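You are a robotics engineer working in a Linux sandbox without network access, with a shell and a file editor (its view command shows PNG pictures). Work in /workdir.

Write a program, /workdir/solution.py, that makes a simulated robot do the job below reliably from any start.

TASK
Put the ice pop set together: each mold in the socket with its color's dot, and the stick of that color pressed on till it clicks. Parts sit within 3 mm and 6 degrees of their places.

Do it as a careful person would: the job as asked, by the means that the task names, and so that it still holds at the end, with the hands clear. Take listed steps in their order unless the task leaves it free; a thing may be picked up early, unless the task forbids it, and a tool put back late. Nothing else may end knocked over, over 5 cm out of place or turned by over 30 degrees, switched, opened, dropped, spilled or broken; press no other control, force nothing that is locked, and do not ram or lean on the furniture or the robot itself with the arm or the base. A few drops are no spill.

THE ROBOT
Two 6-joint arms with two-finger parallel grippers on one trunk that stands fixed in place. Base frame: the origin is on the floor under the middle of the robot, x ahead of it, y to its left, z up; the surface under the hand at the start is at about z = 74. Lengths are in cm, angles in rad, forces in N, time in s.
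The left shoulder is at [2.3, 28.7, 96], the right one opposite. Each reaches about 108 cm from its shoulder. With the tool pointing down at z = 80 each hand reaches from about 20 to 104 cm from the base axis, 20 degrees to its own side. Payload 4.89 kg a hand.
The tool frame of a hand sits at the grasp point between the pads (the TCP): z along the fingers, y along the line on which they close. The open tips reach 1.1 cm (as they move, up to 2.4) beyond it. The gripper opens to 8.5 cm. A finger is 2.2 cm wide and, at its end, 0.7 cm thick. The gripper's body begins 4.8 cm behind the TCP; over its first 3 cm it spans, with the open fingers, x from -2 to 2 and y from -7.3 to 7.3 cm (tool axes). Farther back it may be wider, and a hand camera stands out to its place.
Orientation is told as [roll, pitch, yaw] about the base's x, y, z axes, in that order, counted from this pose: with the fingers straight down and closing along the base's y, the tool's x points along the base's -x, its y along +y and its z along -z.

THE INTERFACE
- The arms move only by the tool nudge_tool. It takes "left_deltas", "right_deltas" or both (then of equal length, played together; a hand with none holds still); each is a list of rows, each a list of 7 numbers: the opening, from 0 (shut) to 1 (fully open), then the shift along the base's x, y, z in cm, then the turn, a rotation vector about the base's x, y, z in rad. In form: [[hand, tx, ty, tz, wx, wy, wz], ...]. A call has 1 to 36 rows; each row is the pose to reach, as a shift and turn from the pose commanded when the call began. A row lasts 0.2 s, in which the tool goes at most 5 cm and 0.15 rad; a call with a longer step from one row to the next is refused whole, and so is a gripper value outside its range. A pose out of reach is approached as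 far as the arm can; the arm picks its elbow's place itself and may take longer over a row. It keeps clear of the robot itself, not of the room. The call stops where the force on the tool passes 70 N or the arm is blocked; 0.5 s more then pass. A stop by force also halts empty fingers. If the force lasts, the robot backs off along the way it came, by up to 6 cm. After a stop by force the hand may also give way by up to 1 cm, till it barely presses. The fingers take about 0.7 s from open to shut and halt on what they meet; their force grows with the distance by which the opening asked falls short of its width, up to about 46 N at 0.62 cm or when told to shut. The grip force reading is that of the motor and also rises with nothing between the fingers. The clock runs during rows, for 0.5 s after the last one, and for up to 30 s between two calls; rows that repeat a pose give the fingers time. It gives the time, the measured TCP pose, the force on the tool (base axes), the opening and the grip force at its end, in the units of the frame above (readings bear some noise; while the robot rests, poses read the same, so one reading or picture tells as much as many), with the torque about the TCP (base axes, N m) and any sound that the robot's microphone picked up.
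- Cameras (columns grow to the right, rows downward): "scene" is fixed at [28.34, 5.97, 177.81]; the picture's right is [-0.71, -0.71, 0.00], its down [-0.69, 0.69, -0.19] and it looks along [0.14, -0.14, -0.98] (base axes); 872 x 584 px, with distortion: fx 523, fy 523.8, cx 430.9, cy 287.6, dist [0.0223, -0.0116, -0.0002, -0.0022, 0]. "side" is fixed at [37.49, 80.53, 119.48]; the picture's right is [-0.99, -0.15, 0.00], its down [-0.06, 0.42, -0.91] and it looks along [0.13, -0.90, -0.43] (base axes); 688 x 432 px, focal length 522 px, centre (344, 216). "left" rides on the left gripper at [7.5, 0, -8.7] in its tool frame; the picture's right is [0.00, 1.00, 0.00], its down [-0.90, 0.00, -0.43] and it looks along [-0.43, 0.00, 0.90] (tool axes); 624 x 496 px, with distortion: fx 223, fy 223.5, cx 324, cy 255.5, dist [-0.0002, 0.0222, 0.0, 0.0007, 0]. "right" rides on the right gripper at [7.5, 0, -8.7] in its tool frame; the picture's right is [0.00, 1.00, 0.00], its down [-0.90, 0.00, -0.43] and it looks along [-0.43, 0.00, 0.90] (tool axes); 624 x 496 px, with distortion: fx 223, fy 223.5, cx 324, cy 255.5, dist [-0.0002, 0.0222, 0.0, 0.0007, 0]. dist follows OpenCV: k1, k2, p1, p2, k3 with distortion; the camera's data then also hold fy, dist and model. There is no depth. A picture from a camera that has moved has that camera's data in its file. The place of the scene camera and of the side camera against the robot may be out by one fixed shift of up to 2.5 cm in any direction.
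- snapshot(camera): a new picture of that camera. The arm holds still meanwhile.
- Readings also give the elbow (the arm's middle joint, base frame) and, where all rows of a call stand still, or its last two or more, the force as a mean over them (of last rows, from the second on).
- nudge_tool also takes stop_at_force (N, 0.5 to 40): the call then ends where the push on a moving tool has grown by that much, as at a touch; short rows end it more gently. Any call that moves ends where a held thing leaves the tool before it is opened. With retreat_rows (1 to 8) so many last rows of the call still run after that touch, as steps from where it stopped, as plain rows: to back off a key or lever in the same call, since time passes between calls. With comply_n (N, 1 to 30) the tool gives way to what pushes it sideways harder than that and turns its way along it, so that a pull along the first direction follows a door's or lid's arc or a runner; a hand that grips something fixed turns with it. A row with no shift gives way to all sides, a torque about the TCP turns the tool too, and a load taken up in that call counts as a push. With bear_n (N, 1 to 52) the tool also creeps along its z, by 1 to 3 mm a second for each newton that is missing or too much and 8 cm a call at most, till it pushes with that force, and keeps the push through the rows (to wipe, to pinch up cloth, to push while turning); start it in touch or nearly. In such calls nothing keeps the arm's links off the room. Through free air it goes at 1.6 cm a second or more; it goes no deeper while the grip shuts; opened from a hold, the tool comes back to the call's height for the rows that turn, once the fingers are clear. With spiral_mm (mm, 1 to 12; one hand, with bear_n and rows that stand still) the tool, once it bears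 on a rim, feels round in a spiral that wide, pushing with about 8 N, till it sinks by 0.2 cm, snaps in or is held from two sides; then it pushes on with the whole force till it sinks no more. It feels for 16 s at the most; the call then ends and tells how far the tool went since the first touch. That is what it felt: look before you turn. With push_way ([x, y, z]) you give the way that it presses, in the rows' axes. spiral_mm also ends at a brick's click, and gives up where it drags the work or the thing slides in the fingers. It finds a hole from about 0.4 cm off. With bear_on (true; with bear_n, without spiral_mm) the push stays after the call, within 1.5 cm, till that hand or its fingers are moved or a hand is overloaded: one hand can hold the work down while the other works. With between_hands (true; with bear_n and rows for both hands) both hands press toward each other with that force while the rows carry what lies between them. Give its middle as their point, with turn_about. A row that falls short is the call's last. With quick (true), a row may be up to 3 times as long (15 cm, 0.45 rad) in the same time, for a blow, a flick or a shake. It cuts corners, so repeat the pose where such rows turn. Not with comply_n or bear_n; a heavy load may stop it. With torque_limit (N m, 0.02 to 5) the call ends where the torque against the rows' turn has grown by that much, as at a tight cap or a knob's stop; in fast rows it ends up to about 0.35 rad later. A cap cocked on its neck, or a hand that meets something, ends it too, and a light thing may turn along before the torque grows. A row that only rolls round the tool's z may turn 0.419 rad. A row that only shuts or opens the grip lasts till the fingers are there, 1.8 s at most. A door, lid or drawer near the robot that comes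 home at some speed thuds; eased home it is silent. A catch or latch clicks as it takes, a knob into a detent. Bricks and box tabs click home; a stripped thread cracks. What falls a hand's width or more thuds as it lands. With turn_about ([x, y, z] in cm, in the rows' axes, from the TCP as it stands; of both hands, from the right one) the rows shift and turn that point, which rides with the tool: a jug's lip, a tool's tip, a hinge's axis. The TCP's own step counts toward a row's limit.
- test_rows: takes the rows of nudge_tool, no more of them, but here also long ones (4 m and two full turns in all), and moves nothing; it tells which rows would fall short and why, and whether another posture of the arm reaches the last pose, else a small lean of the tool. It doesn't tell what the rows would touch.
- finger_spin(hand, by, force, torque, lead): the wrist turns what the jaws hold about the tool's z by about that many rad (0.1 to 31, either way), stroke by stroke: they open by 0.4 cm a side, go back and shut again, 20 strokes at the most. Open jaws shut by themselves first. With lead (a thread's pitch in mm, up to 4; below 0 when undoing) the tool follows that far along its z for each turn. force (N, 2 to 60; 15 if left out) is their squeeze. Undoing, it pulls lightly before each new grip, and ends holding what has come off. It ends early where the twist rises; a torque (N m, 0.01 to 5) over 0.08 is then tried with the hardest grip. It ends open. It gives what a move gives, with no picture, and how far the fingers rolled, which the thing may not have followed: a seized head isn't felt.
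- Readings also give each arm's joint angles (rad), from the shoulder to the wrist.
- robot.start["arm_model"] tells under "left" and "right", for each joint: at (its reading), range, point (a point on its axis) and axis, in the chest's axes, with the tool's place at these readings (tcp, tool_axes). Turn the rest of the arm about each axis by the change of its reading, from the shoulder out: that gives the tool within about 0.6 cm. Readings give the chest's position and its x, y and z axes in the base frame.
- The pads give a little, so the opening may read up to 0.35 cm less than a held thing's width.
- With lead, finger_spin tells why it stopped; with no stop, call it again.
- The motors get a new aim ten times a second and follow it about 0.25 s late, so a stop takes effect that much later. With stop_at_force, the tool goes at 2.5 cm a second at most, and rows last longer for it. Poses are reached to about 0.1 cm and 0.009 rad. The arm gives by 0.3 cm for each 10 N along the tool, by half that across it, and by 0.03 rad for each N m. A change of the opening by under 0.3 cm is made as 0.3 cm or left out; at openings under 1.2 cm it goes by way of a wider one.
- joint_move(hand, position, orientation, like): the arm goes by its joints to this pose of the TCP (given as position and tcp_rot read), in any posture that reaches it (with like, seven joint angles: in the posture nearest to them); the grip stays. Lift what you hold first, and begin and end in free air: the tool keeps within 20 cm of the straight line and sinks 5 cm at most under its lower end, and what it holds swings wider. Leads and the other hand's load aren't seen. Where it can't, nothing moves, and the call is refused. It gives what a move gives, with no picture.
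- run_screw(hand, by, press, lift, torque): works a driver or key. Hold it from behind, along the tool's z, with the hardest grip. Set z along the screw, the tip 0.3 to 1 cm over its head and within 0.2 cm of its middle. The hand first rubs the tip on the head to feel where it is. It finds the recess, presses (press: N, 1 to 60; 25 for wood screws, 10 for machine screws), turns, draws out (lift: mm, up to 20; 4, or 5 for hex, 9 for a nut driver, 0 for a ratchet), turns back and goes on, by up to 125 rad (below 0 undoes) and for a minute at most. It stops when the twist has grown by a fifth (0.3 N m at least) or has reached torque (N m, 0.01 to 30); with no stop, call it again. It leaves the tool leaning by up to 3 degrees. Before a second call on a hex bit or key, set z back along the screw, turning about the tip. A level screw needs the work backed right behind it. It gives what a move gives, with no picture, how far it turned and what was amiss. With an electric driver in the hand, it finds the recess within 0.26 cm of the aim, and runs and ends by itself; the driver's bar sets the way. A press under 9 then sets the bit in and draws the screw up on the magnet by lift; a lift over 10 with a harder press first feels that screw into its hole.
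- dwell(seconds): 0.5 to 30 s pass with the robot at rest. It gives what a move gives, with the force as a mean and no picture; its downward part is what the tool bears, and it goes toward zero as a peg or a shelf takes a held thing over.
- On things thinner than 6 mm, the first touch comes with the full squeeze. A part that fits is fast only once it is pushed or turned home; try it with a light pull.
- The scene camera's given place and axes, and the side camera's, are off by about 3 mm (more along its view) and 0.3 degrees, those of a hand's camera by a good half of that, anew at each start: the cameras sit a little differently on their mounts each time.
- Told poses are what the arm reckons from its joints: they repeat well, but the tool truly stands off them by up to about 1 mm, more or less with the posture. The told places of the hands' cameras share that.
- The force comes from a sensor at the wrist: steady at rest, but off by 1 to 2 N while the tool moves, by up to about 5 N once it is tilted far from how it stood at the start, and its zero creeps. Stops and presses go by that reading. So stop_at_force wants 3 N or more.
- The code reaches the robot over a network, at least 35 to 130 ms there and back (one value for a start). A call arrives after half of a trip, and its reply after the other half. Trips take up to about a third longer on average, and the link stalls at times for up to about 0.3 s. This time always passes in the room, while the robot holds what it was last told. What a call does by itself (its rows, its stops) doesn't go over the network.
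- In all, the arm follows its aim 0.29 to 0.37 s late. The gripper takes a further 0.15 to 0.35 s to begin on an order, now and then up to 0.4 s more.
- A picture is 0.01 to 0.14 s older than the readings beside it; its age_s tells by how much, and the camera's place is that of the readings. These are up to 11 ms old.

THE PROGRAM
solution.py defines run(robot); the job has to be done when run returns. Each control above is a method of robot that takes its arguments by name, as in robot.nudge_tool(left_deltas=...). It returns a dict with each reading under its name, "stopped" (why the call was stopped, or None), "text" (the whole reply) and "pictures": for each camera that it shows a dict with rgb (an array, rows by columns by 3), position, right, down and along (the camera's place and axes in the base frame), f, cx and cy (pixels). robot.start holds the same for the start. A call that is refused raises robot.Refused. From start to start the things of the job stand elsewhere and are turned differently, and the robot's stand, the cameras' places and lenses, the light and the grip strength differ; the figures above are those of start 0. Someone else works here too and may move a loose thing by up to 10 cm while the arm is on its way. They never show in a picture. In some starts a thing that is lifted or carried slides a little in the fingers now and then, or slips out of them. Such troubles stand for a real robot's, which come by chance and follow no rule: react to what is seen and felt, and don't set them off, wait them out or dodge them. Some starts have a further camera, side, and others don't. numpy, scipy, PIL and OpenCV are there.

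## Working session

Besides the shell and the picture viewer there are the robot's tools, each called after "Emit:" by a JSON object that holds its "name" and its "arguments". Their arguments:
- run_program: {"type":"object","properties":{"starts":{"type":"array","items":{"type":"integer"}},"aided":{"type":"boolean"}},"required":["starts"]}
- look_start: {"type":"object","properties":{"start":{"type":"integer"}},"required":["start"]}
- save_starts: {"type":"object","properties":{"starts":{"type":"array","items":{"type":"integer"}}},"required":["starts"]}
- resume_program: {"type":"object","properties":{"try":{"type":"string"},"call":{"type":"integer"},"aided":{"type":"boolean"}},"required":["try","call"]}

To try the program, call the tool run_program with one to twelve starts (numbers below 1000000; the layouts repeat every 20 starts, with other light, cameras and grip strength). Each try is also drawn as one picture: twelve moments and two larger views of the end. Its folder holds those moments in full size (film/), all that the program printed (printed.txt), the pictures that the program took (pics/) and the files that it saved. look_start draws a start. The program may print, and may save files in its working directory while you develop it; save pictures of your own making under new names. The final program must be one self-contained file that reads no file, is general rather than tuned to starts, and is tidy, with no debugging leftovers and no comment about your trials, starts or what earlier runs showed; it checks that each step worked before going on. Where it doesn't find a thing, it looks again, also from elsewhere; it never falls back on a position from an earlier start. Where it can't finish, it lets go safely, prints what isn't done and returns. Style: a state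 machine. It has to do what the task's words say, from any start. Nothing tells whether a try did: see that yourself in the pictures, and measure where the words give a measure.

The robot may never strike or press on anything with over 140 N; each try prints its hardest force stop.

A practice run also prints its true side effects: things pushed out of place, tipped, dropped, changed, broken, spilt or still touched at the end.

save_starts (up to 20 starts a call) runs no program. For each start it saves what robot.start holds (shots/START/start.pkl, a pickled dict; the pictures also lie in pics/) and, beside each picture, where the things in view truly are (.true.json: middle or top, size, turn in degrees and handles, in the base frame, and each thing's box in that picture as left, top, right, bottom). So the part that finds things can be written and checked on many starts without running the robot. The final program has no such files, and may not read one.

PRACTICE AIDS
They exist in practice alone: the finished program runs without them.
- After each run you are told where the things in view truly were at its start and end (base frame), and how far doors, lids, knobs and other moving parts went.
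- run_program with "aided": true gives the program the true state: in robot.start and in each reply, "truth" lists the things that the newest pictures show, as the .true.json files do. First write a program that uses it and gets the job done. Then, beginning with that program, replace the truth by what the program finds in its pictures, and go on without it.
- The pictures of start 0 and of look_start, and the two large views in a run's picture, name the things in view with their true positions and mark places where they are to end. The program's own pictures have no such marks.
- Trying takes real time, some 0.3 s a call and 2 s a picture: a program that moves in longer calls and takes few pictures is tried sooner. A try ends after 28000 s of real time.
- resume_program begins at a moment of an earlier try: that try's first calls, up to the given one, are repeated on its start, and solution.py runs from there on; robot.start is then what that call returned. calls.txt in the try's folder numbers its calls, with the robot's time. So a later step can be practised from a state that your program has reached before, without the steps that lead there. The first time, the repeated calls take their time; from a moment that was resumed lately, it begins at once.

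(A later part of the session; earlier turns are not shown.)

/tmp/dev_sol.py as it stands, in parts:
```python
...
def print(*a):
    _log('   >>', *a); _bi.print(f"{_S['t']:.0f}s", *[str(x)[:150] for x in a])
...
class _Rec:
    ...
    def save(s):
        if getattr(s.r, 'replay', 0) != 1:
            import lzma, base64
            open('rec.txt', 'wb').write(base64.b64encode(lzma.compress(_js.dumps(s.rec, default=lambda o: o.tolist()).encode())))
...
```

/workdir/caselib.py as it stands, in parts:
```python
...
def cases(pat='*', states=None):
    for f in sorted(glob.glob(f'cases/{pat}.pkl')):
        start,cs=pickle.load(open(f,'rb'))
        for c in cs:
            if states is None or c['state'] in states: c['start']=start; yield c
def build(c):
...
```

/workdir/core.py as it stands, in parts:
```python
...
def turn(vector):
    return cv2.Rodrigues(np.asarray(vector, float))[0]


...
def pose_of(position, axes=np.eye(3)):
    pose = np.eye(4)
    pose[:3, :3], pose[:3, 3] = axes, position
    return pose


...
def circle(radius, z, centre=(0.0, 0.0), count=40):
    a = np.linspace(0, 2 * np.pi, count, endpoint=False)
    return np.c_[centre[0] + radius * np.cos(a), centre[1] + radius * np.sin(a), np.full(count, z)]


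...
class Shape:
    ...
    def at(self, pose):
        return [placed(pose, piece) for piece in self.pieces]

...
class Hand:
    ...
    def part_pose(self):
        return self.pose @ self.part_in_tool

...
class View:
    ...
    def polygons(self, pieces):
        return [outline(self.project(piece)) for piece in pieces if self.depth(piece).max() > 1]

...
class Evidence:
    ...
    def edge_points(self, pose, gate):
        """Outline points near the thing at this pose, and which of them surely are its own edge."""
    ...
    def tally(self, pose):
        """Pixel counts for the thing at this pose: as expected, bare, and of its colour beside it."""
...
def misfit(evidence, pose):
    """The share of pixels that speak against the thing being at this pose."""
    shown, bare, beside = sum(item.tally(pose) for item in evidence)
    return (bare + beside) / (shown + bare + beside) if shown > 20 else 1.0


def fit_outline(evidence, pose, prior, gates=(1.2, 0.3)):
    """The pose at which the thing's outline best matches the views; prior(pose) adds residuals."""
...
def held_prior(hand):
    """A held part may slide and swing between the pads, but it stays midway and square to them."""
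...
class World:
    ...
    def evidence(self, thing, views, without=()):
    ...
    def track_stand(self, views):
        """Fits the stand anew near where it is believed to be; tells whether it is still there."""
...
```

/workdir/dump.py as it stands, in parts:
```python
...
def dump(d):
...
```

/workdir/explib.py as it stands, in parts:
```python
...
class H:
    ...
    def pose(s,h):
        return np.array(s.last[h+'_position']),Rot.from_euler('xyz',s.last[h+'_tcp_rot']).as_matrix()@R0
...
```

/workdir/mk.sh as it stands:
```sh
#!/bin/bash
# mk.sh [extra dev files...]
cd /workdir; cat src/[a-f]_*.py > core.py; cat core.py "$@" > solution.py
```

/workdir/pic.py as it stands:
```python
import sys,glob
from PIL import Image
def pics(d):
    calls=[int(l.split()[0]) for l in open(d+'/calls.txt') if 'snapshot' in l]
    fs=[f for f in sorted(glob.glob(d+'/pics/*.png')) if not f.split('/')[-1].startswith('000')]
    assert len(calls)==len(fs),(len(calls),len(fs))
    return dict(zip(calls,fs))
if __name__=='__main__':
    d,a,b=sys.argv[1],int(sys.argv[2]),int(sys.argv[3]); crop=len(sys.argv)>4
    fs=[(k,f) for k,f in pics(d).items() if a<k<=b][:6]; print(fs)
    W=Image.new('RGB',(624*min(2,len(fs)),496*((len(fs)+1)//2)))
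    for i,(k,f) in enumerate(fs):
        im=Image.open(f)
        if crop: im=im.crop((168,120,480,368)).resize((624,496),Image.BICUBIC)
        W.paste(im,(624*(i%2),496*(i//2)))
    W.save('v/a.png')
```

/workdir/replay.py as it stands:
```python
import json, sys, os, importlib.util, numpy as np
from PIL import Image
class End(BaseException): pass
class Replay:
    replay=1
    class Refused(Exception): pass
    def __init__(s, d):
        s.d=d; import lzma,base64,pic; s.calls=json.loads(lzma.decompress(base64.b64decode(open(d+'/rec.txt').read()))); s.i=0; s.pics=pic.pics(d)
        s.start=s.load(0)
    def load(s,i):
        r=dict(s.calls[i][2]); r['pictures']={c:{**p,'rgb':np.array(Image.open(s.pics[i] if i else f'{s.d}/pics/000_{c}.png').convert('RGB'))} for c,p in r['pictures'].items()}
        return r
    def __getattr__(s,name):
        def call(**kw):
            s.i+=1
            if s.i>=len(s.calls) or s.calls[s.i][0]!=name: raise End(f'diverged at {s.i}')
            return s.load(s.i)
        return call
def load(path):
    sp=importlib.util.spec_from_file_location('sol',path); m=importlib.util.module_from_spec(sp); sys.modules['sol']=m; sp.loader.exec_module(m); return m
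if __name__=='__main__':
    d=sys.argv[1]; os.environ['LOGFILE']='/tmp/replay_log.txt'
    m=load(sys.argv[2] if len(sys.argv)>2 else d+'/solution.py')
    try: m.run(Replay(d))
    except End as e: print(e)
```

View /workdir/v/a.png

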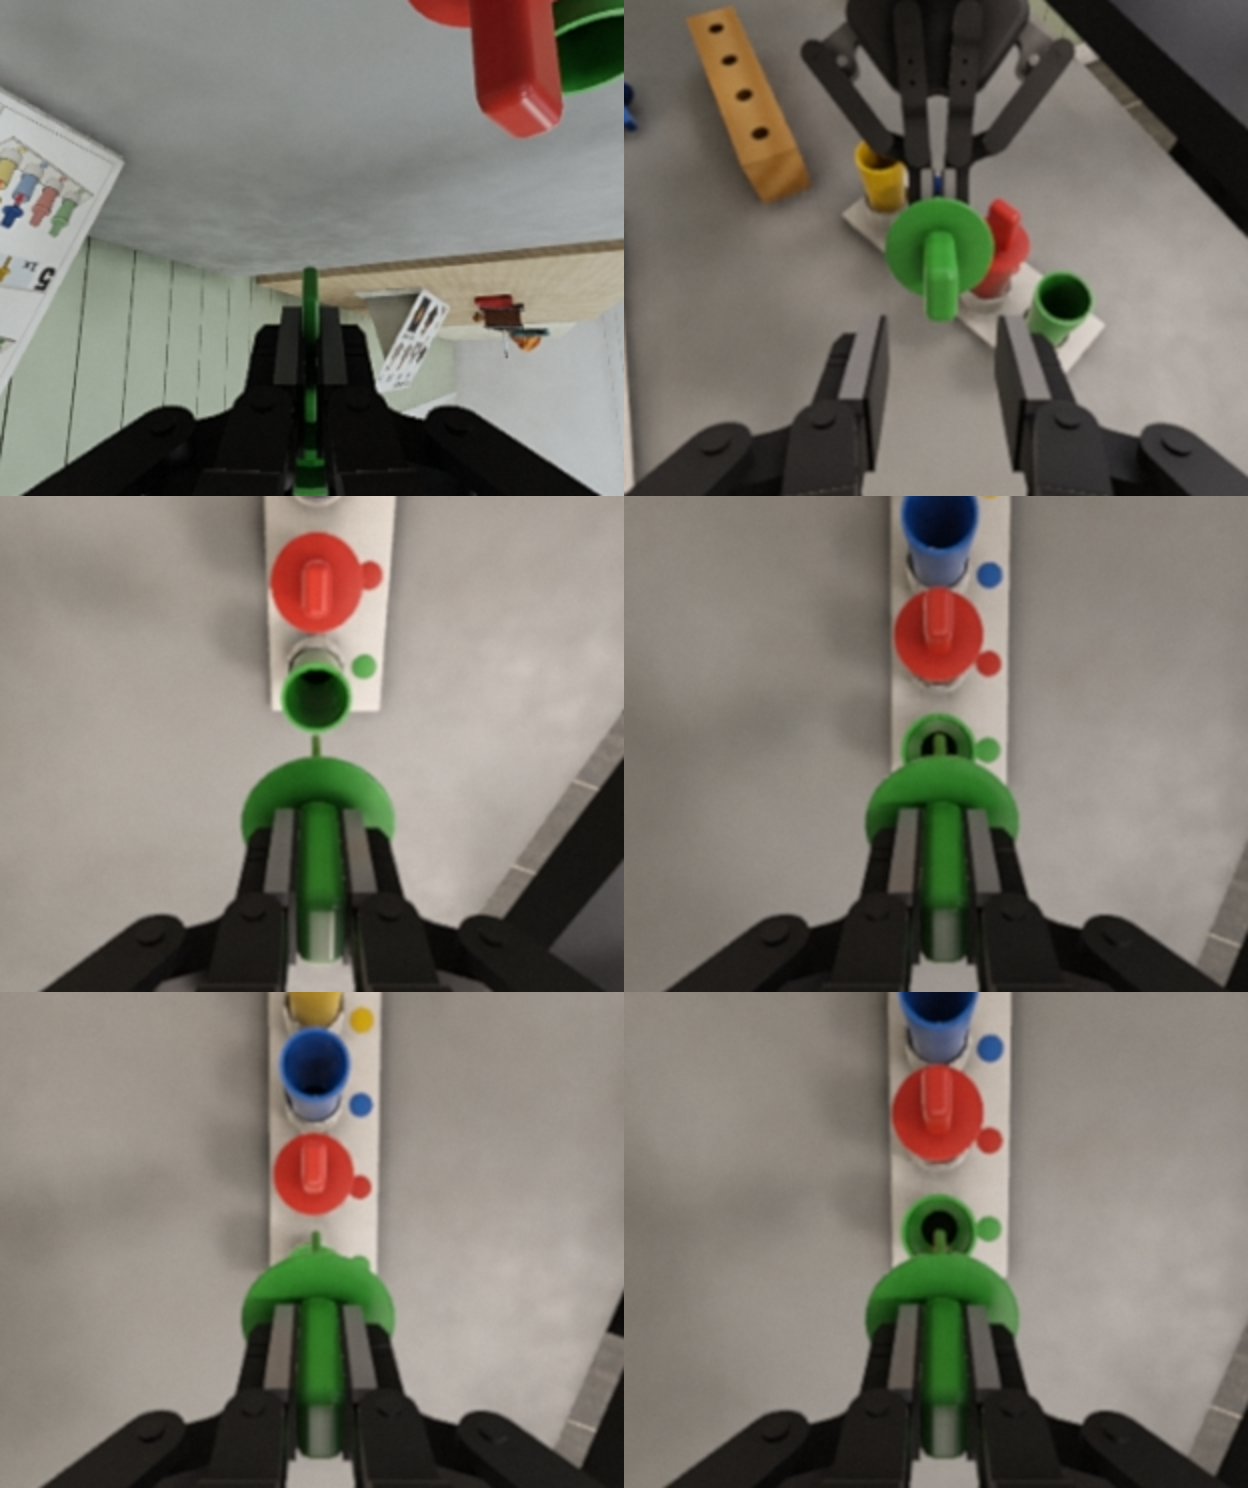

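```bash
cd /workdir && ./mk.sh dbg.py && cat dump.py caselib.py | head -80
```

```text
import sys, os, pickle, inspect, copy, numpy as np
import replay
def dump(d):
    os.environ['LOGFILE']='/tmp/replay_log%d.txt'%os.getpid()
    m=replay.load(d+'/solution.py'); R=replay.Replay(d); out=[]
    old=m.Job.look
    def look(self,hand):
        v=old(self,hand); r=R.calls[R.i][2]
        st=[f.function for f in inspect.stack() if f.function.upper() in m.State.__members__]
        w=self.world
        out.append(dict(run=d,call=R.i,state=st[0],cam=hand.name,pic=r['pictures'][hand.name],file=R.pics[R.i],part=self.part and self.part.name,
          truth={t['name'].replace('ice pop ',''):t for t in r.get('truth',[])},
          hands={h.name:dict(pose=h.pose,width=h.width,mount=h.mount,part=h.part and h.part.name,pit=h.part_in_tool) for h in self.hands},
          things={t.name:(t.pose,t.fitted) for t in (w.stand,w.leaflet,w.block,*w.parts)},slots=dict(w.slots),walls=(w.right_wall,w.back_wall)))
        return v
    m.Job.look=look
    so=sys.stdout; sys.stdout=open(os.devnull,'w')
    try: m.run(R)
    except replay.End as e: print(e,file=so)
    sys.stdout=so
    start={k:v for k,v in R.start.items() if k!='pictures'}
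    pickle.dump((start,out),open('cases/'+d.split('/')[-1]+'.pkl','wb')); print(d,len(out))
for d in sys.argv[1:]: dump(d)
import pickle, glob, numpy as np
from PIL import Image
import core as C
np.set_printoptions(precision=2, suppress=True, linewidth=200)
class Rb: pass
def cases(pat='*', states=None):
    for f in sorted(glob.glob(f'cases/{pat}.pkl')):
        start,cs=pickle.load(open(f,'rb'))
        for c in cs:
            if states is None or c['state'] in states: c['start']=start; yield c
def build(c):
    r=Rb(); r.start=c['start']; j=C.Job(r); w=j.world
    T={t.name:t for t in (w.stand,w.leaflet,w.block,*w.parts)}
    for n,(p,f) in c['things'].items(): T[n].pose=p; T[n].fitted=f
    w.slots=c['slots']; w.right_wall,w.back_wall=c['walls']
    for h in j.hands:
        s=c['hands'][h.name]; h.pose=h.aim=s['pose']; h.width=h.opening=s['width']; h.mount=s['mount']; h.part=T.get(s["part"]); h.part_in_tool=s["pit"]
    h=j.hands[c['cam']=='right']; j.hand=h; j.part=T.get(c['part']); j.T=T
    v=C.View({**c['pic'],'rgb':np.array(Image.open(c['file']).convert('RGB'))},h)
    return j,h,v
def err(c,th):
    t=c['truth'].get(th.name)
    if t is None or th.pose is None: return np.full(4,np.nan)
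    return np.r_[C.placed(th.pose,th.shape.middle)-t['centre'], np.degrees(C.angle_between(th.pose[:3,2],C.Z))-t['tilt']]
```

Emit:
{"name": "run_program", "arguments": {"starts": [207,200], "aided": true}}

```text
start 207: the program ran to its end; ended at 452 s after 311 calls; force stops 0; side effects: none; picture: runs/021_start207/film.png
truly, at the start (base frame, cm): ice pop stand middle [45.7, 3.0, 75.8], turned -70.0 degrees; red ice pop mold middle [69.7, 31.6, 78.2], turned -19.0 degrees; yellow ice pop mold middle [68.7, 3.4, 78.2], turned -93.0 degrees; green ice pop mold middle [58.8, 44.9, 78.2], turned -155.0 degrees; blue ice pop mold middle [44.6, 24.6, 78.2], turned -129.0 degrees; yellow ice pop stick middle [40.0, -41.9, 76.6], turned 145.0 degrees; green ice pop stick middle [66.3, -6.6, 76.6], turned 0.0 degrees; red ice pop stick middle [41.3, -25.2, 76.6], turned -72.0 degrees; blue ice pop stick middle [71.5, -32.9, 76.6], turned 100.0 degrees; drying block middle [58.0, -24.0, 77.0], turned -90.0 degrees; ice pop leaflet middle [85.5, 2.2, 87.3], turned -95.0 degrees
truly, at the end (base frame, cm): ice pop stand middle [45.7, 3.3, 75.8], turned -69.0 degrees; red ice pop mold middle [45.2, 6.6, 79.0], turned 78.0 degrees; yellow ice pop mold middle [49.8, -5.1, 79.0], turned 90.0 degrees; green ice pop mold middle [43.0, 12.2, 79.0], turned 168.0 degrees; blue ice pop mold middle [47.6, 0.7, 79.0], turned -162.0 degrees; yellow ice pop stick middle [49.8, -5.1, 82.6], turned 111.0 degrees; green ice pop stick middle [43.0, 12.2, 82.6], turned 112.0 degrees; red ice pop stick middle [45.2, 6.6, 82.6], turned -68.0 degrees; blue ice pop stick middle [47.6, 0.7, 82.6], turned 112.0 degrees; drying block middle [58.0, -24.0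, 77.0], turned -90.0 degrees; ice pop leaflet middle [85.5, 2.2, 87.3], turned -95.0 degrees
240s insert: the green stick stopped 5.93 cm above its seat
248s insert: the green stick stopped 3.75 cm above its seat
256s insert: the green stick stopped 5.91 cm above its seat
264s insert: the green stick stopped 3.80 cm above its seat
264s insert: the green stick does not go in
452s The ice pop set is put together.
452s end 452.4 calls 311 cpu 21.321805784

start 200: the program ran to its end; ended at 392 s after 258 calls; force stops 0; side effects: none; picture: runs/021_start200/film.png
truly, at the start (base frame, cm): ice pop stand middle [58.2, -2.7, 75.8], turned 94.0 degrees; red ice pop mold middle [46.7, 38.3, 78.2], turned -54.0 degrees; yellow ice pop mold middle [48.7, 17.3, 78.2], turned 96.0 degrees; green ice pop mold middle [61.2, 16.2, 78.2], turned -44.0 degrees; blue ice pop mold middle [50.2, 26.1, 78.2], turned -10.0 degrees; yellow ice pop stick middle [42.9, -3.9, 76.6], turned 111.0 degrees; green ice pop stick middle [50.6, -40.3, 76.6], turned 82.0 degrees; red ice pop stick middle [66.7, -37.1, 76.6], turned -16.0 degrees; blue ice pop stick middle [48.6, -26.7, 76.6], turned 106.0 degrees; drying block middle [58.0, -29.0, 77.0], turned -90.0 degrees; ice pop leaflet middle [87.7, -8.6, 87.3], turned -94.0 degrees
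truly, at the end (base frame, cm): ice pop stand middle [58.2, -2.8, 75.8], turned 94.0 degrees; red ice pop mold middle [57.6, -6.0, 79.0], turned -159.0 degrees; yellow ice pop mold middle [56.7, 6.5, 79.0], turned -113.0 degrees; green ice pop mold middle [58.1, -12.2, 79.0], turned -71.0 degrees; blue ice pop mold middle [57.2, 0.4, 79.0], turned -28.0 degrees; yellow ice pop stick middle [56.7, 6.5, 82.6], turned -86.0 degrees; green ice pop stick middle [58.1, -12.2, 82.6], turned 94.0 degrees; red ice pop stick middle [57.6, -6.0, 82.6], turned 94.0 degrees; blue ice pop stick middle [57.2, 0.4, 82.6], turned -86.0 degrees; drying block middle [58.0, -29.0, 77.0], turned -90.0 degrees; ice pop leaflet middle [87.7, -8.6, 87.3], turned -94.0 degrees
392s The ice pop set is put together.
392s end 392.1 calls 258 cpu 17.648222997
```

```bash
cd /workdir && awk '/\[(19[5-9]|2[0-9][0-9])s/ || />>/' runs/021_start207/log.txt | cut -c1-260; python3 dump.py runs/021_start207; ls cases | wc -l; cat e3.py | head -50
```

```text
[197s #136-140 cpu 0.1] release left w 2.55 F [-0.7  0.2  0.9] red stick: [45.05  6.5  82.61] tilt 0 err [-0.15  0.1   0.01] 0.0
[197s #140-140 cpu 0.1] choose green stick: [66.56 -6.42 76.55] tilt 107 err [ 0.26  0.18 -0.05] 0.9 | right HAND_OVER along -3.2 open 2.3 tilt 3
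[203s #140-143 cpu 0.3] approach green stick: [66.36 -6.66 76.54] tilt 106 err [ 0.06 -0.06 -0.06] 0.2 | right HAND_OVER along -3.2 open 2.3 tilt 9
[206s #143-146 cpu 0.5] close_in green stick: [66.38 -6.62 76.54] tilt 106 err [ 0.08 -0.02 -0.06] 0.3 | right HAND_OVER along -3.2 open 2.3 tilt 2
[214s #146-150 cpu 0.0] pick right w 0.39 F [ 0.1 -0.4 -1.3] green stick: [66.38 -6.61 92.61] tilt 106 err [ 0.08 -0.01  0.01] 0.3 in-tool [-3.07  0.    2.25] [-54.99   0.  ]
[229s #150-160 cpu 0.3] hand_over left w 1.2 F [1.6 1.5 1. ] green stick: [51.94  9.98 94.01] tilt 53 err [0.04 0.08 0.01] -0.4 in-tool [-0.   0.   3.1] [-0.  0.]
[235s #160-163 cpu 0.3] carry left w 1.2 F [-0.8  1.2 -0.9] green stick: [42.82 12.78 95.52] tilt 22 err [-0.18  0.58  0.12] 21.0 in-tool [-0.3  -0.03  3.01] [21.72 -0.01]
   >> insert: the green stick stopped 5.93 cm above its seat
[242s #163-169 cpu 0.4] insert left w 1.2 F [-0.8  1.1 -0.8] green stick: [43.01 12.12 95.36] tilt 0 err [-0.19  0.52  0.06] -19.8 in-tool [-0.19 -0.05  2.9 ] [19.43  0.  ]
[243s #169-171 cpu 0.4] carry left w 1.2 F [-0.2  1.5 -0.8] green stick: [42.99 12.17 95.41] tilt 2 err [-0.21  0.47  0.11] -18.3 in-tool [-0.11 -0.04  2.89] [20.88 -0.  ]
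   >> insert: the green stick stopped 3.75 cm above its seat
[250s #171-177 cpu 0.4] insert left w 1.2 F [-0.6  0.5 -0.4] green stick: [42.97 12.18 95.42] tilt 0 err [-0.23  0.58  0.12] -23.8 in-tool [-0.17 -0.05  2.87] [22.3  -0.01]
[251s #177-179 cpu 0.4] carry left w 1.2 F [-0.6  0.6 -0.9] green stick: [42.98 12.16 95.47] tilt 0 err [-0.22  0.56  0.17] -22.9 in-tool [-0.11 -0.02  2.83] [21.99 -0.  ]
   >> insert: the green stick stopped 5.91 cm above its seat
[257s #179-185 cpu 0.3] insert left w 1.2 F [-0.3 -0.2 -0.8] green stick: [42.95 12.23 95.39] tilt 0 err [-0.25  0.53  0.19] -23.9 in-tool [-0.15 -0.06  2.81] [22.74 -0.01]
[258s #185-187 cpu 0.3] carry left w 1.2 F [-0.1 -0.1 -0.7] green stick: [42.95 12.18 95.43] tilt 0 err [-0.25  0.48  0.13] -23.6 in-tool [-0.1  -0.04  2.79] [22.41 -0.  ]
   >> insert: the green stick stopped 3.80 cm above its seat
[264s #187-192 cpu 0.3] insert left w 1.2 F [-0.6  0.9 -0.5] green stick: [43.02 12.26 86.39] tilt 0 err [-0.18  0.56  0.19] -23.5 in-tool [-0.14 -0.04  2.76] [22.44 -0.01]
   >> insert: the green stick does not go in
[278s #192-201 cpu 0.3] recover left w 2.77 F [-0.5 -0.1 -1.6] green stick: [62.13  7.98 76.51] tilt 107 err [-0.07  0.08  0.01] 2.1
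[278s #201-201 cpu 0.1] choose green stick: [62.13  7.98 76.51] tilt 107 err [-0.07  0.08  0.01] 2.1 | left HAND_OVER along -3.2 open 2.3 tilt 6
[281s #201-203 cpu 0.3] approach green stick: [62.06  7.91 76.53] tilt 106 err [-0.14  0.01  0.03] 0.7 | left HAND_OVER along -3.2 open 2.3 tilt 11
[284s #203-206 cpu 0.5] close_in green stick: [62.08  7.92 76.54] tilt 106 err [-0.12  0.02  0.04] 0.9 | left HAND_OVER along -3.2 open 2.3 tilt 11
[291s #206-210 cpu 0.0] pick left w 0.39 F [-0.6  0.9  0.2] green stick: [62.1   7.95 92.7 ] tilt 106 err [-0.    0.05 -0.  ] 0.6 in-tool [3.07 0.   2.24] [55.02  0.  ]
   >> The ice pop set is put together.
   >> end 452.4 calls 311 cpu 21.321805784
runs/021_start207 74
17
from caselib import *
import sys,time
out={}; prev=None
for c in cases(sys.argv[1],('approach','close_in','pick')):
    j,h,v=build(c); p=j.part; t0=time.process_time()
    if c['state']=='approach': ok=j.world.locate(p,[v]); prev=v; vs=[v]
    else: vs=[prev,v]; ok=j.world.locate(p,vs) and j.world.confirmed(p,vs)
    dt=time.process_time()-t0
    if not ok: print('not found',c['run'],c['call'],c['state'],p.name,err(c,p),[C.misfit([e],p.pose) for e in j.world.evidence(p,vs)] if p.pose is not None else None); continue
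    e=err(c,p); R=h.pose[:3,:3]
    mf=max(C.misfit([e_],p.pose) for e_ in j.world.evidence(p,vs))
    row=np.r_[e[:3]@R,e[3],mf*100,dt]
    out.setdefault((p.name.split()[1],c['state']=='approach'),[]).append(row)
    if (np.abs(e[:3]).max()>0.4 or abs(e[3])>4 or mf>0.085): print(c['run'],c['call'],c['state'],p.name,row)
for k,r in out.items():
    r=np.array(r); print(k,len(r),' mean',np.nanmean(r,0),' std ',np.nanstd(r,0))
```

```bash
cd /workdir && cat > e8.py <<'E'
from caselib import *
import sys, cv2
tiles=[]
for c in cases('021_start207',('carry','insert')):
    if c['call'] not in (163,165): continue
    j,h,v=build(c); p=h.part
    if c['call']==165: h.part_in_tool=pit0
    pit0=h.part_in_tool
    j.world.track_stand([v])
    ev=j.world.evidence(p,[v]); print(c['call'],c['truth'][p.name])
    fits=[]
    for pitch,drop in ((0, 0), (0.25, 0), (-0.25, 0), (0, 1.0), (0.55, 0), (-0.55, 0)):
        s=h.pose@C.pose_of(drop*C.Z,C.turn(pitch*C.Y))@h.part_in_tool
        q=C.fit_outline(ev,s,C.held_prior(h)); l=np.linalg.inv(h.pose)@q; fits.append(q)
        print(pitch,drop,'start',ev[0].tally(s),'fit',ev[0].tally(q),round(C.misfit(ev,q),3),l[:3,3],np.degrees(l[:2,2]))
    im=np.array(Image.open(c['file']).convert('RGB')); S=5; x0,y0=264,200
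    def big(a): return cv2.resize(a[y0:y0+150,x0:x0+120],None,fx=S,fy=S,interpolation=cv2.INTER_NEAREST)
    a=big(im).copy()
    for q,col in ((h.part_pose(),(255,255,0)),(fits[0],(255,0,255))):
        for poly in v.polygons(p.shape.at(q)): cv2.polylines(a,[np.round(((poly-(x0,y0))+.5)*S).astype(np.int32)],True,col,1)
    m=np.zeros_like(im); m[v.plain]=(120,120,120); m[v.masks['green']]=(0,110,0); m[ev[0].own]=(0,255,0); m[v.blind]=(0,0,90)
    b=big(m).copy()
    pts,cl=ev[0].edge_points(h.part_pose(),1.2)
    for q,k in zip(pts,cl): cv2.circle(b,tuple(np.round((q-(x0,y0)+.5)*S).astype(int).tolist()),2,(255,0,0) if k else (255,255,255),-1)
    tiles.append(np.hstack([a,b]))
Image.fromarray(np.vstack(tiles)).save('v/a.png')
E
python3 e8.py
```

```text
163 {'name': 'green ice pop stick', 'centre': [43.0, 12.2, 95.4], 'yaw': -70.0, 'tilt': 1}
0 0 start [2168.  420.   10.] fit [2176.  321.    0.] 0.129 [-0.16 -0.04  3.05] [-0.21  0.09]
0.25 0 start [2170. 1009.   16.] fit [2176.  321.    0.] 0.129 [-0.16 -0.04  3.05] [-0.21  0.09]
-0.25 0 start [1589.  249.  517.] fit [2176.  321.    0.] 0.129 [-0.16 -0.04  3.05] [-0.21  0.09]
0 1.0 start [2069.  531.  102.] fit [2042.    2.  113.] 0.053 [-0.3  -0.03  3.01] [21.72 -0.01]
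0.55 0 start [2035. 1501.  143.] fit [2176.  321.    0.] 0.129 [-0.16 -0.04  3.05] [-0.22  0.09]
-0.55 0 start [ 925.  220. 1252.] fit [2179.  321.    0.] 0.128 [-0.16 -0.04  3.05] [-0.22  0.08]
165 {'name': 'green ice pop stick', 'centre': [42.3, 13.8, 92.7], 'yaw': -70.0, 'tilt': 22}
0 0 start [1664.  306.    7.] fit [1666.  257.    2.] 0.135 [-0.12 -0.05  3.09] [1.44 0.02]
0.25 0 start [1667.  666.   14.] fit [1666.  257.    2.] 0.135 [-0.12 -0.05  3.09] [1.44 0.02]
-0.25 0 start [1344.  219.  289.] fit [1666.  257.    2.] 0.135 [-0.12 -0.05  3.09] [1.44 0.02]
0 1.0 start [1550.  211.  113.] fit [1668.  258.    1.] 0.134 [-0.12 -0.05  3.1 ] [1.56 0.02]
0.55 0 start [1537.  926.  136.] fit [1668.  258.    1.] 0.134 [-0.12 -0.05  3.1 ] [1.56 0.02]
-0.55 0 start [942. 195. 724.] fit [1666.  257.    2.] 0.135 [-0.12 -0.05  3.09] [1.43 0.02]
```

View /workdir/v/a.png

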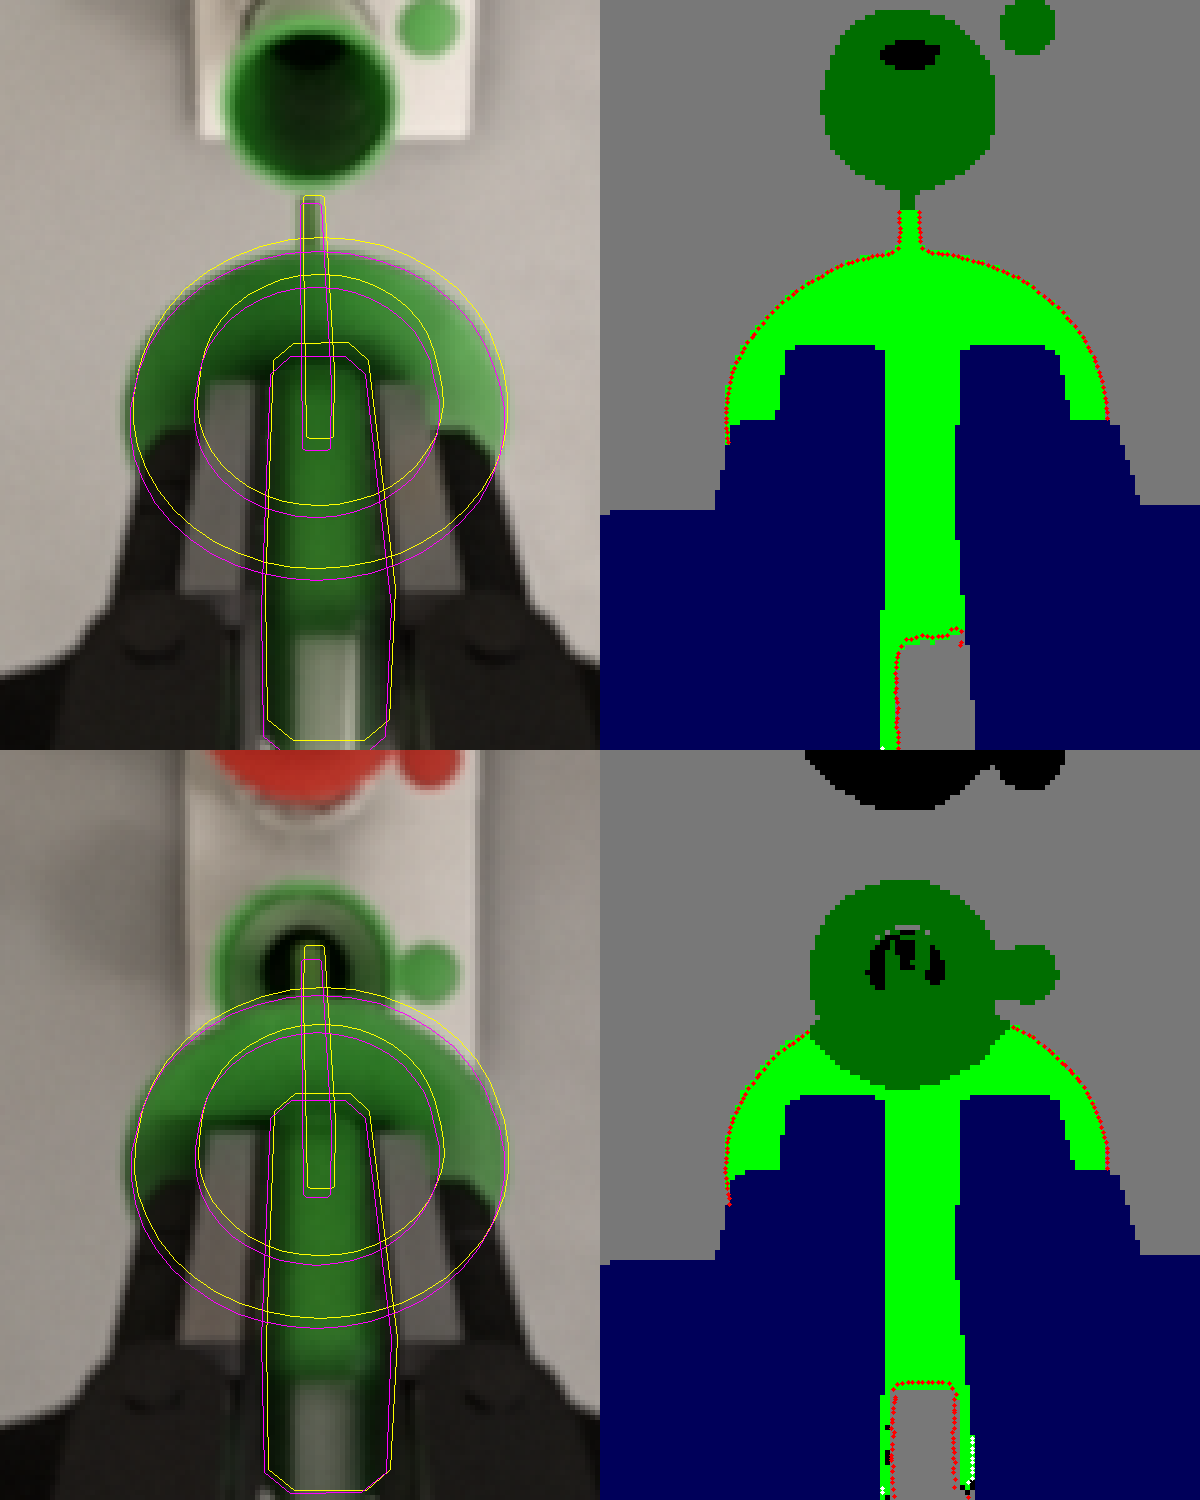

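```bash
cd /workdir && ls cases; ls runs | tr '\n' ' '; echo; grep -n snapshot runs/020_start200/calls.txt | cut -d: -f2 | awk '{printf "%s(%s) ",$1,$2}'; cat e4.py
```

```text
011_start12.pkl
011_start16.pkl
011_start17.pkl
011_start19.pkl
011_start37.pkl
011_start43.pkl
012_start0.pkl
012_start16.pkl
012_start17.pkl
012_start19.pkl
016_start12.pkl
016_start15.pkl
016_start2.pkl
016_start5.pkl
016_start9.pkl
017_start105.pkl
021_start207.pkl
002_start2 004_start0 005_start0 006_start0 006_start12 007_start0 008_start1 008_start12 008_start14 008_start17 008_start2 008_start3 009_start10 009_start11 009_start4 009_start5 009_start6 009_start7 009_start8 009_start9 010_start13 010_start15 010_start16 010_start17 010_start18 010_start19 010_start27 010_start7 011_start12 011_start16 011_start17 011_start19 011_start37 011_start43 012_start0 012_start16 012_start17 012_start19 013_start17 014_start17 015_start17 016_start12 016_start15 016_start2 016_start5 016_start9 017_start100 017_start101 017_start102 017_start103 017_start104 017_start105 017_start106 017_start107 017_start108 017_start109 018_start15 018_start3 019_start110 019_start111 019_start112 019_start113 019_start114 019_start115 019_start116 019_start117 019_start118 019_start119 020_start200 020_start201 020_start202 020_start203 020_start204 020_start205 020_start206 020_start207 020_start208 020_start209 021_start200 021_start207 
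2(2.7) 4(5.5) 6(7.1) 8(9.0) 11(18.9) 13(22.2) 15(23.9) 17(27.2) 20(32.6) 22(35.9) 24(37.6) 26(40.9) 28(44.0) 30(45.7) 38(56.9) 40(58.9) 42(62.8) 44(64.7) 46(71.1) 48(73.3) 58(94.8) 59(94.9) 67(109.1) 69(110.8) 75(118.6) 78(125.2) 80(127.0) 88(140.8) 90(142.3) 96(149.9) 98(152.6) 100(154.4) 107(168.0) 109(169.7) 115(177.3) 117(179.4) 119(181.1) 126(191.9) 128(193.5) 134(201.4) 136(203.6) 138(205.6) 148(225.5) 149(225.6) 157(241.9) 159(243.2) 169(256.6) 171(260.2) 173(262.2) 183(283.6) 184(283.7) 193(303.6) 195(305.0) 201(313.2) 203(314.6) 209(322.6) 211(323.9) 217(332.0) 219(333.3) 230(364.1) 232(365.9) 234(367.8) 244(388.7) 245(388.8) 254(407.7) 256(409.0) 267(423.4) 270(429.7) 272(431.6) 281(449.0) 282(449.1) 290(462.9) 292(464.0) 303(478.6) 305(482.7) from caselib import *
import collections
st=collections.Counter()
for c in cases('01[1-6]*',('carry','insert','release','inspect')):
    j,h,v=build(c); w=j.world
    if np.abs(err(c,w.stand)[:2]).max()>1: 
        e=err(c,w.stand); ok=w.track_stand([v]); print('wrong belief',c['run'],c['call'],e,ok, w.find_stand([v]), err(c,w.stand)); continue
    hid=w.hiding([v],w.stand); ok=w.track_stand([v]); votes=w.dot_votes(w.stand.pose,[v],hid)
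    right=sum(votes[C.COLOURS.index(k),s] for k,s in w.slots.items())
    st[c['state'],ok,int(right),int(votes.sum()-right)]+=1
for k in sorted(st): print(k,st[k])
```

```bash
cd /workdir && python3 - <<'E'
import pic
from PIL import Image
p=pic.pics('runs/020_start200')
W=Image.new('RGB',(1440,900))
for i,k in enumerate((193,195,201,203,209,211,217,219)):
    W.paste(Image.open(p[k]).crop((264,200,384,350)).resize((360,450),Image.BICUBIC),(360*(i%4),450*(i//4)))
W.save('v/a.png')
E
(python3 dump.py runs/021_start200 runs/018_start15 runs/018_start3 runs/017_start10[0-4] runs/019_start11[0-3] > /tmp/d1.txt 2>&1 & python3 dump.py runs/017_start10[6-9] runs/019_start11[4-9] > /tmp/d2.txt 2>&1; wait); cat /tmp/d1.txt /tmp/d2.txt
```

```text
runs/021_start200 65
runs/018_start15 87
runs/018_start3 77
runs/017_start100 61
runs/017_start101 61
runs/017_start102 69
runs/017_start103 67
runs/017_start104 63
runs/019_start110 71
runs/019_start111 61
runs/019_start112 63
runs/019_start113 61
runs/017_start106 61
runs/017_start107 65
runs/017_start108 61
runs/017_start109 67
runs/019_start114 59
runs/019_start115 61
runs/019_start116 85
runs/019_start117 61
runs/019_start118 66
runs/019_start119 65
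```

View /workdir/v/a.png

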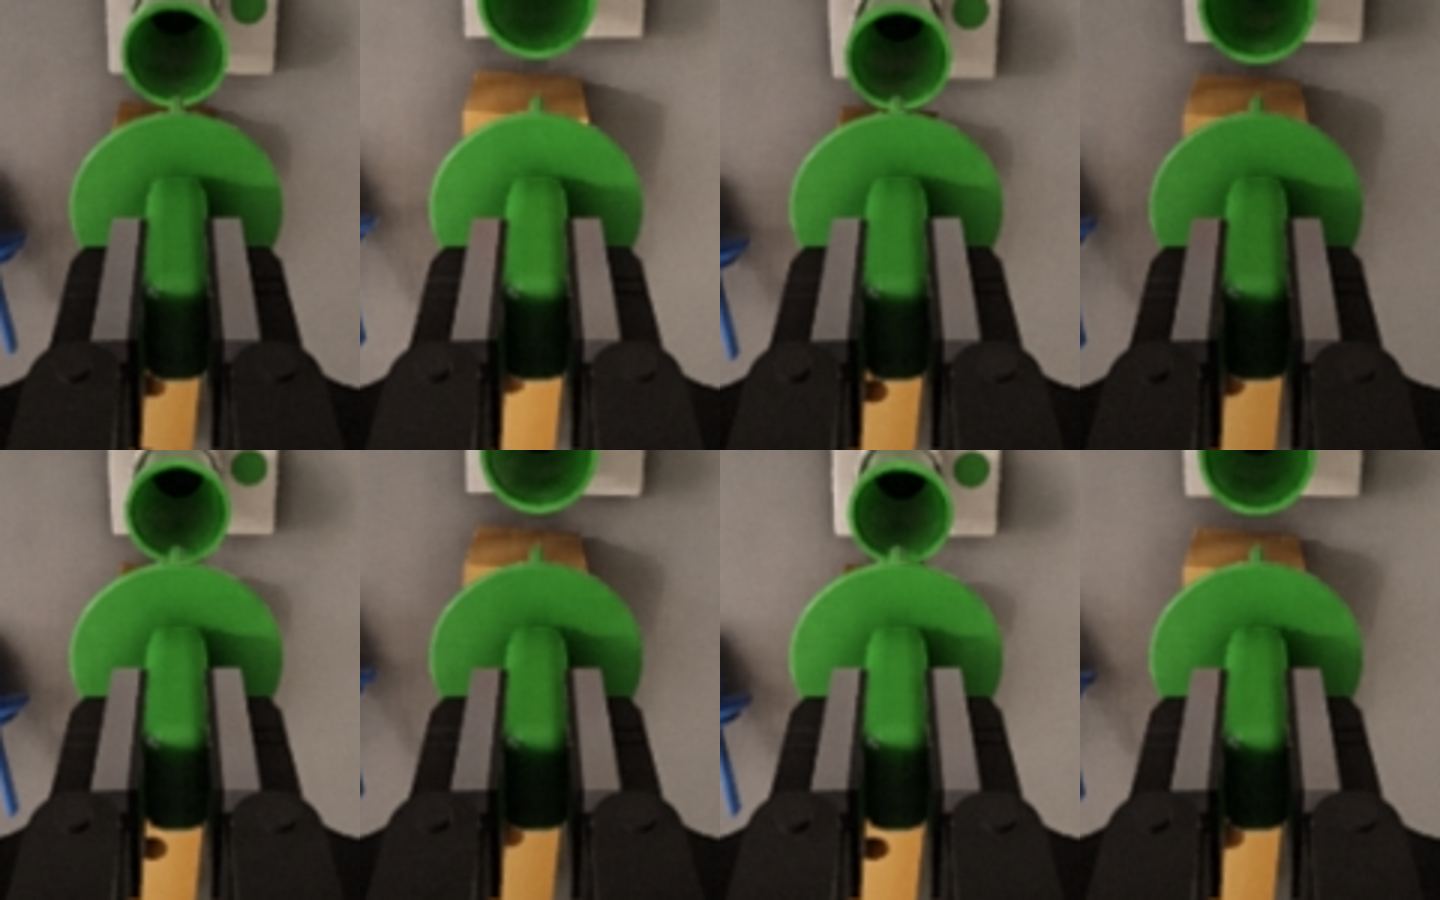

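```bash
cd /workdir && cat > solution.py <<'E'
import json
def run(robot):
    r = robot.snapshot(camera="right")
    for name, x in (("start", robot.start), ("snap", r)):
        x = {k: v for k, v in x.items() if k != "text"}
        x["pictures"] = {c: {**p, "rgb": None} for c, p in x.get("pictures", {}).items()}
        json.dump(x, open(name + ".txt", "w"), default=lambda o: o.tolist())
    print([t for t in r.get("truth", []) if "green" in t["name"]], r["right_position"], r["right_tcp_rot"], r["left_position"])
E
python3 -c "
import pic; p=pic.pics('runs/020_start200'); print(p[183],p[184],p[193],p[195])"
```

```text
runs/020_start200/pics/215_right.png runs/020_start200/pics/216_left.png runs/020_start200/pics/226_left.png runs/020_start200/pics/228_left.png
```

Emit:
{"name": "resume_program", "arguments": {"try": "020_start200", "call": 195, "aided": true}}

```text
start 200: the program crashed; ended at 305 s after 1 calls; force stops 0; side effects: pop stick green is still touched; picture: runs/022_start200/film.png
truly, at the start (base frame, cm): ice pop stand middle [58.2, -2.7, 75.8], turned 94.0 degrees; red ice pop mold middle [46.7, 38.3, 78.2], turned -54.0 degrees; yellow ice pop mold middle [48.7, 17.3, 78.2], turned 96.0 degrees; green ice pop mold middle [61.2, 16.2, 78.2], turned -44.0 degrees; blue ice pop mold middle [50.2, 26.1, 78.2], turned -10.0 degrees; yellow ice pop stick middle [42.9, -3.9, 76.6], turned 111.0 degrees; green ice pop stick middle [50.6, -40.3, 76.6], turned 82.0 degrees; red ice pop stick middle [66.7, -37.1, 76.6], turned -16.0 degrees; blue ice pop stick middle [48.6, -26.7, 76.6], turned 106.0 degrees; drying block middle [58.0, -29.0, 77.0], turned -90.0 degrees; ice pop leaflet middle [87.7, -8.6, 87.3],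 turned -94.0 degrees
truly, at the end (base frame, cm): ice pop stand middle [58.2, -2.7, 75.8], turned 94.0 degrees; red ice pop mold middle [57.6, -5.9, 79.0], turned 115.0 degrees; yellow ice pop mold middle [56.9, 6.6, 79.0], turned -113.0 degrees; green ice pop mold middle [58.1, -12.1, 79.0], turned -114.0 degrees; blue ice pop mold middle [57.2, 0.3, 79.0], turned -40.0 degrees; yellow ice pop stick middle [42.9, -3.9, 76.6], turned 111.0 degrees; green ice pop stick middle [58.3, -14.9, 92.2], turned 94.0 degrees; red ice pop stick middle [57.6, -5.9, 82.6], turned 94.0 degrees; blue ice pop stick middle [48.6, -26.7, 76.6], turned 106.0 degrees; drying block middle [58.0, -29.0, 77.0], turned -90.0 degrees; ice pop leaflet middle [87.7, -8.6, 87.3], turned -94.0 degrees
Traceback (most recent call last):
  File "solution.py", line 8, in run
    print([t for t in r.get("truth", []) if "green" in t["name"]], r["right_position"], r["right_tcp_rot"], r["left_position"])
                                                                   ~^^^^^^^^^^^^^^^^^^
KeyError: 'right_position'
```

```bash
cd /workdir && ./mk.sh && ls runs/022_start200 runs/022_start200/pics && python3 - <<'E'
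import json
for n in ('start','snap'):
    r=json.load(open(f'runs/022_start200/{n}.txt')); print(n,list(r)); print([t for t in r.get('truth',[]) if 'green' in t['name']]); print({k:v for k,v in r.items() if k.startswith('left_') or k=='pictures'})
E
```

```text
runs/022_start200:
calls.txt
film
film.png
pics
printed.txt
snap.txt
solution.py
start.txt

runs/022_start200/pics:
229_left.json
229_left.png
230_right.json
230_right.png
start ['stopped', 'time_s', 'left_position', 'left_tcp_rot', 'left_force', 'left_ft_torque', 'left_grip_width', 'left_gripper_force', 'left_joint angles', 'left_elbow', 'right_position', 'right_tcp_rot', 'right_force', 'right_ft_torque', 'right_grip_width', 'right_gripper_force', 'right_joint angles', 'right_elbow', 'chest position', 'chest axes', 'taken', 'truth', 'pictures', 'arm_model']
[{'name': 'green ice pop mold', 'centre': [58.1, -12.1, 79.0], 'size': [4.1, 4.1, 8.5], 'yaw': -114.0, 'tilt': 0, 'foot_top_z': [74.8, 83.3]}, {'name': 'green ice pop stick', 'centre': [58.3, -14.9, 92.2], 'size': [4.7, 4.7, 10.6], 'yaw': 94.0, 'tilt': 1, 'foot_top_z': [86.9, 97.5]}]
{'left_position': [58.36, -15.08, 97.39], 'left_tcp_rot': [0.0, 0.017, -1.504], 'left_force': [0.2, 0.4, 0.0], 'left_ft_torque': [-0.06, 0.04, -0.02], 'left_grip_width': 1.19, 'left_gripper_force': 48.9, 'left_joint angles': [0.658, 0.717, 0.0, 1.014, 1.721, 1.585, -0.845], 'left_elbow': [27.69, 24.31, 128.0], 'pictures': {'left': {'position': [57.98, -7.76, 106.37], 'right': [0.9979, 0.0651, 0.0001], 'down': [0.059, -0.9072, 0.4165], 'along': [0.0272, -0.4156, -0.9091], 'f': 223.0, 'cx': 324.0, 'cy': 255.5, 'fy': 223.5, 'dist': [-0.0002, 0.0222, 0.0, 0.0007, 0.0], 'model': 'radial', 'age_s': 0.042, 'rgb': None}}}
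snap ['stopped', 'taken', 'truth', 'pictures']
[{'name': 'green ice pop mold', 'centre': [58.1, -12.1, 79.0], 'size': [4.1, 4.1, 8.5], 'yaw': -114.0, 'tilt': 0, 'foot_top_z': [74.8, 83.3]}, {'name': 'green ice pop stick', 'centre': [58.3, -14.9, 92.2], 'size': [4.7, 4.7, 10.6], 'yaw': 94.0, 'tilt': 1, 'foot_top_z': [86.9, 97.5]}]
{'pictures': {'right': {'position': [60.45, -46.85, 112.74], 'right': [0.0061, 1.0, -0.0026], 'down': [0.905, -0.0044, 0.4255], 'along': [0.4254, -0.0049, -0.905], 'f': 223.0, 'cx': 324.0, 'cy': 255.5, 'fy': 223.5, 'dist': [-0.0002, 0.0222, 0.0, 0.0007, 0.0], 'model': 'radial', 'age_s': 0.043, 'rgb': None}}}
```

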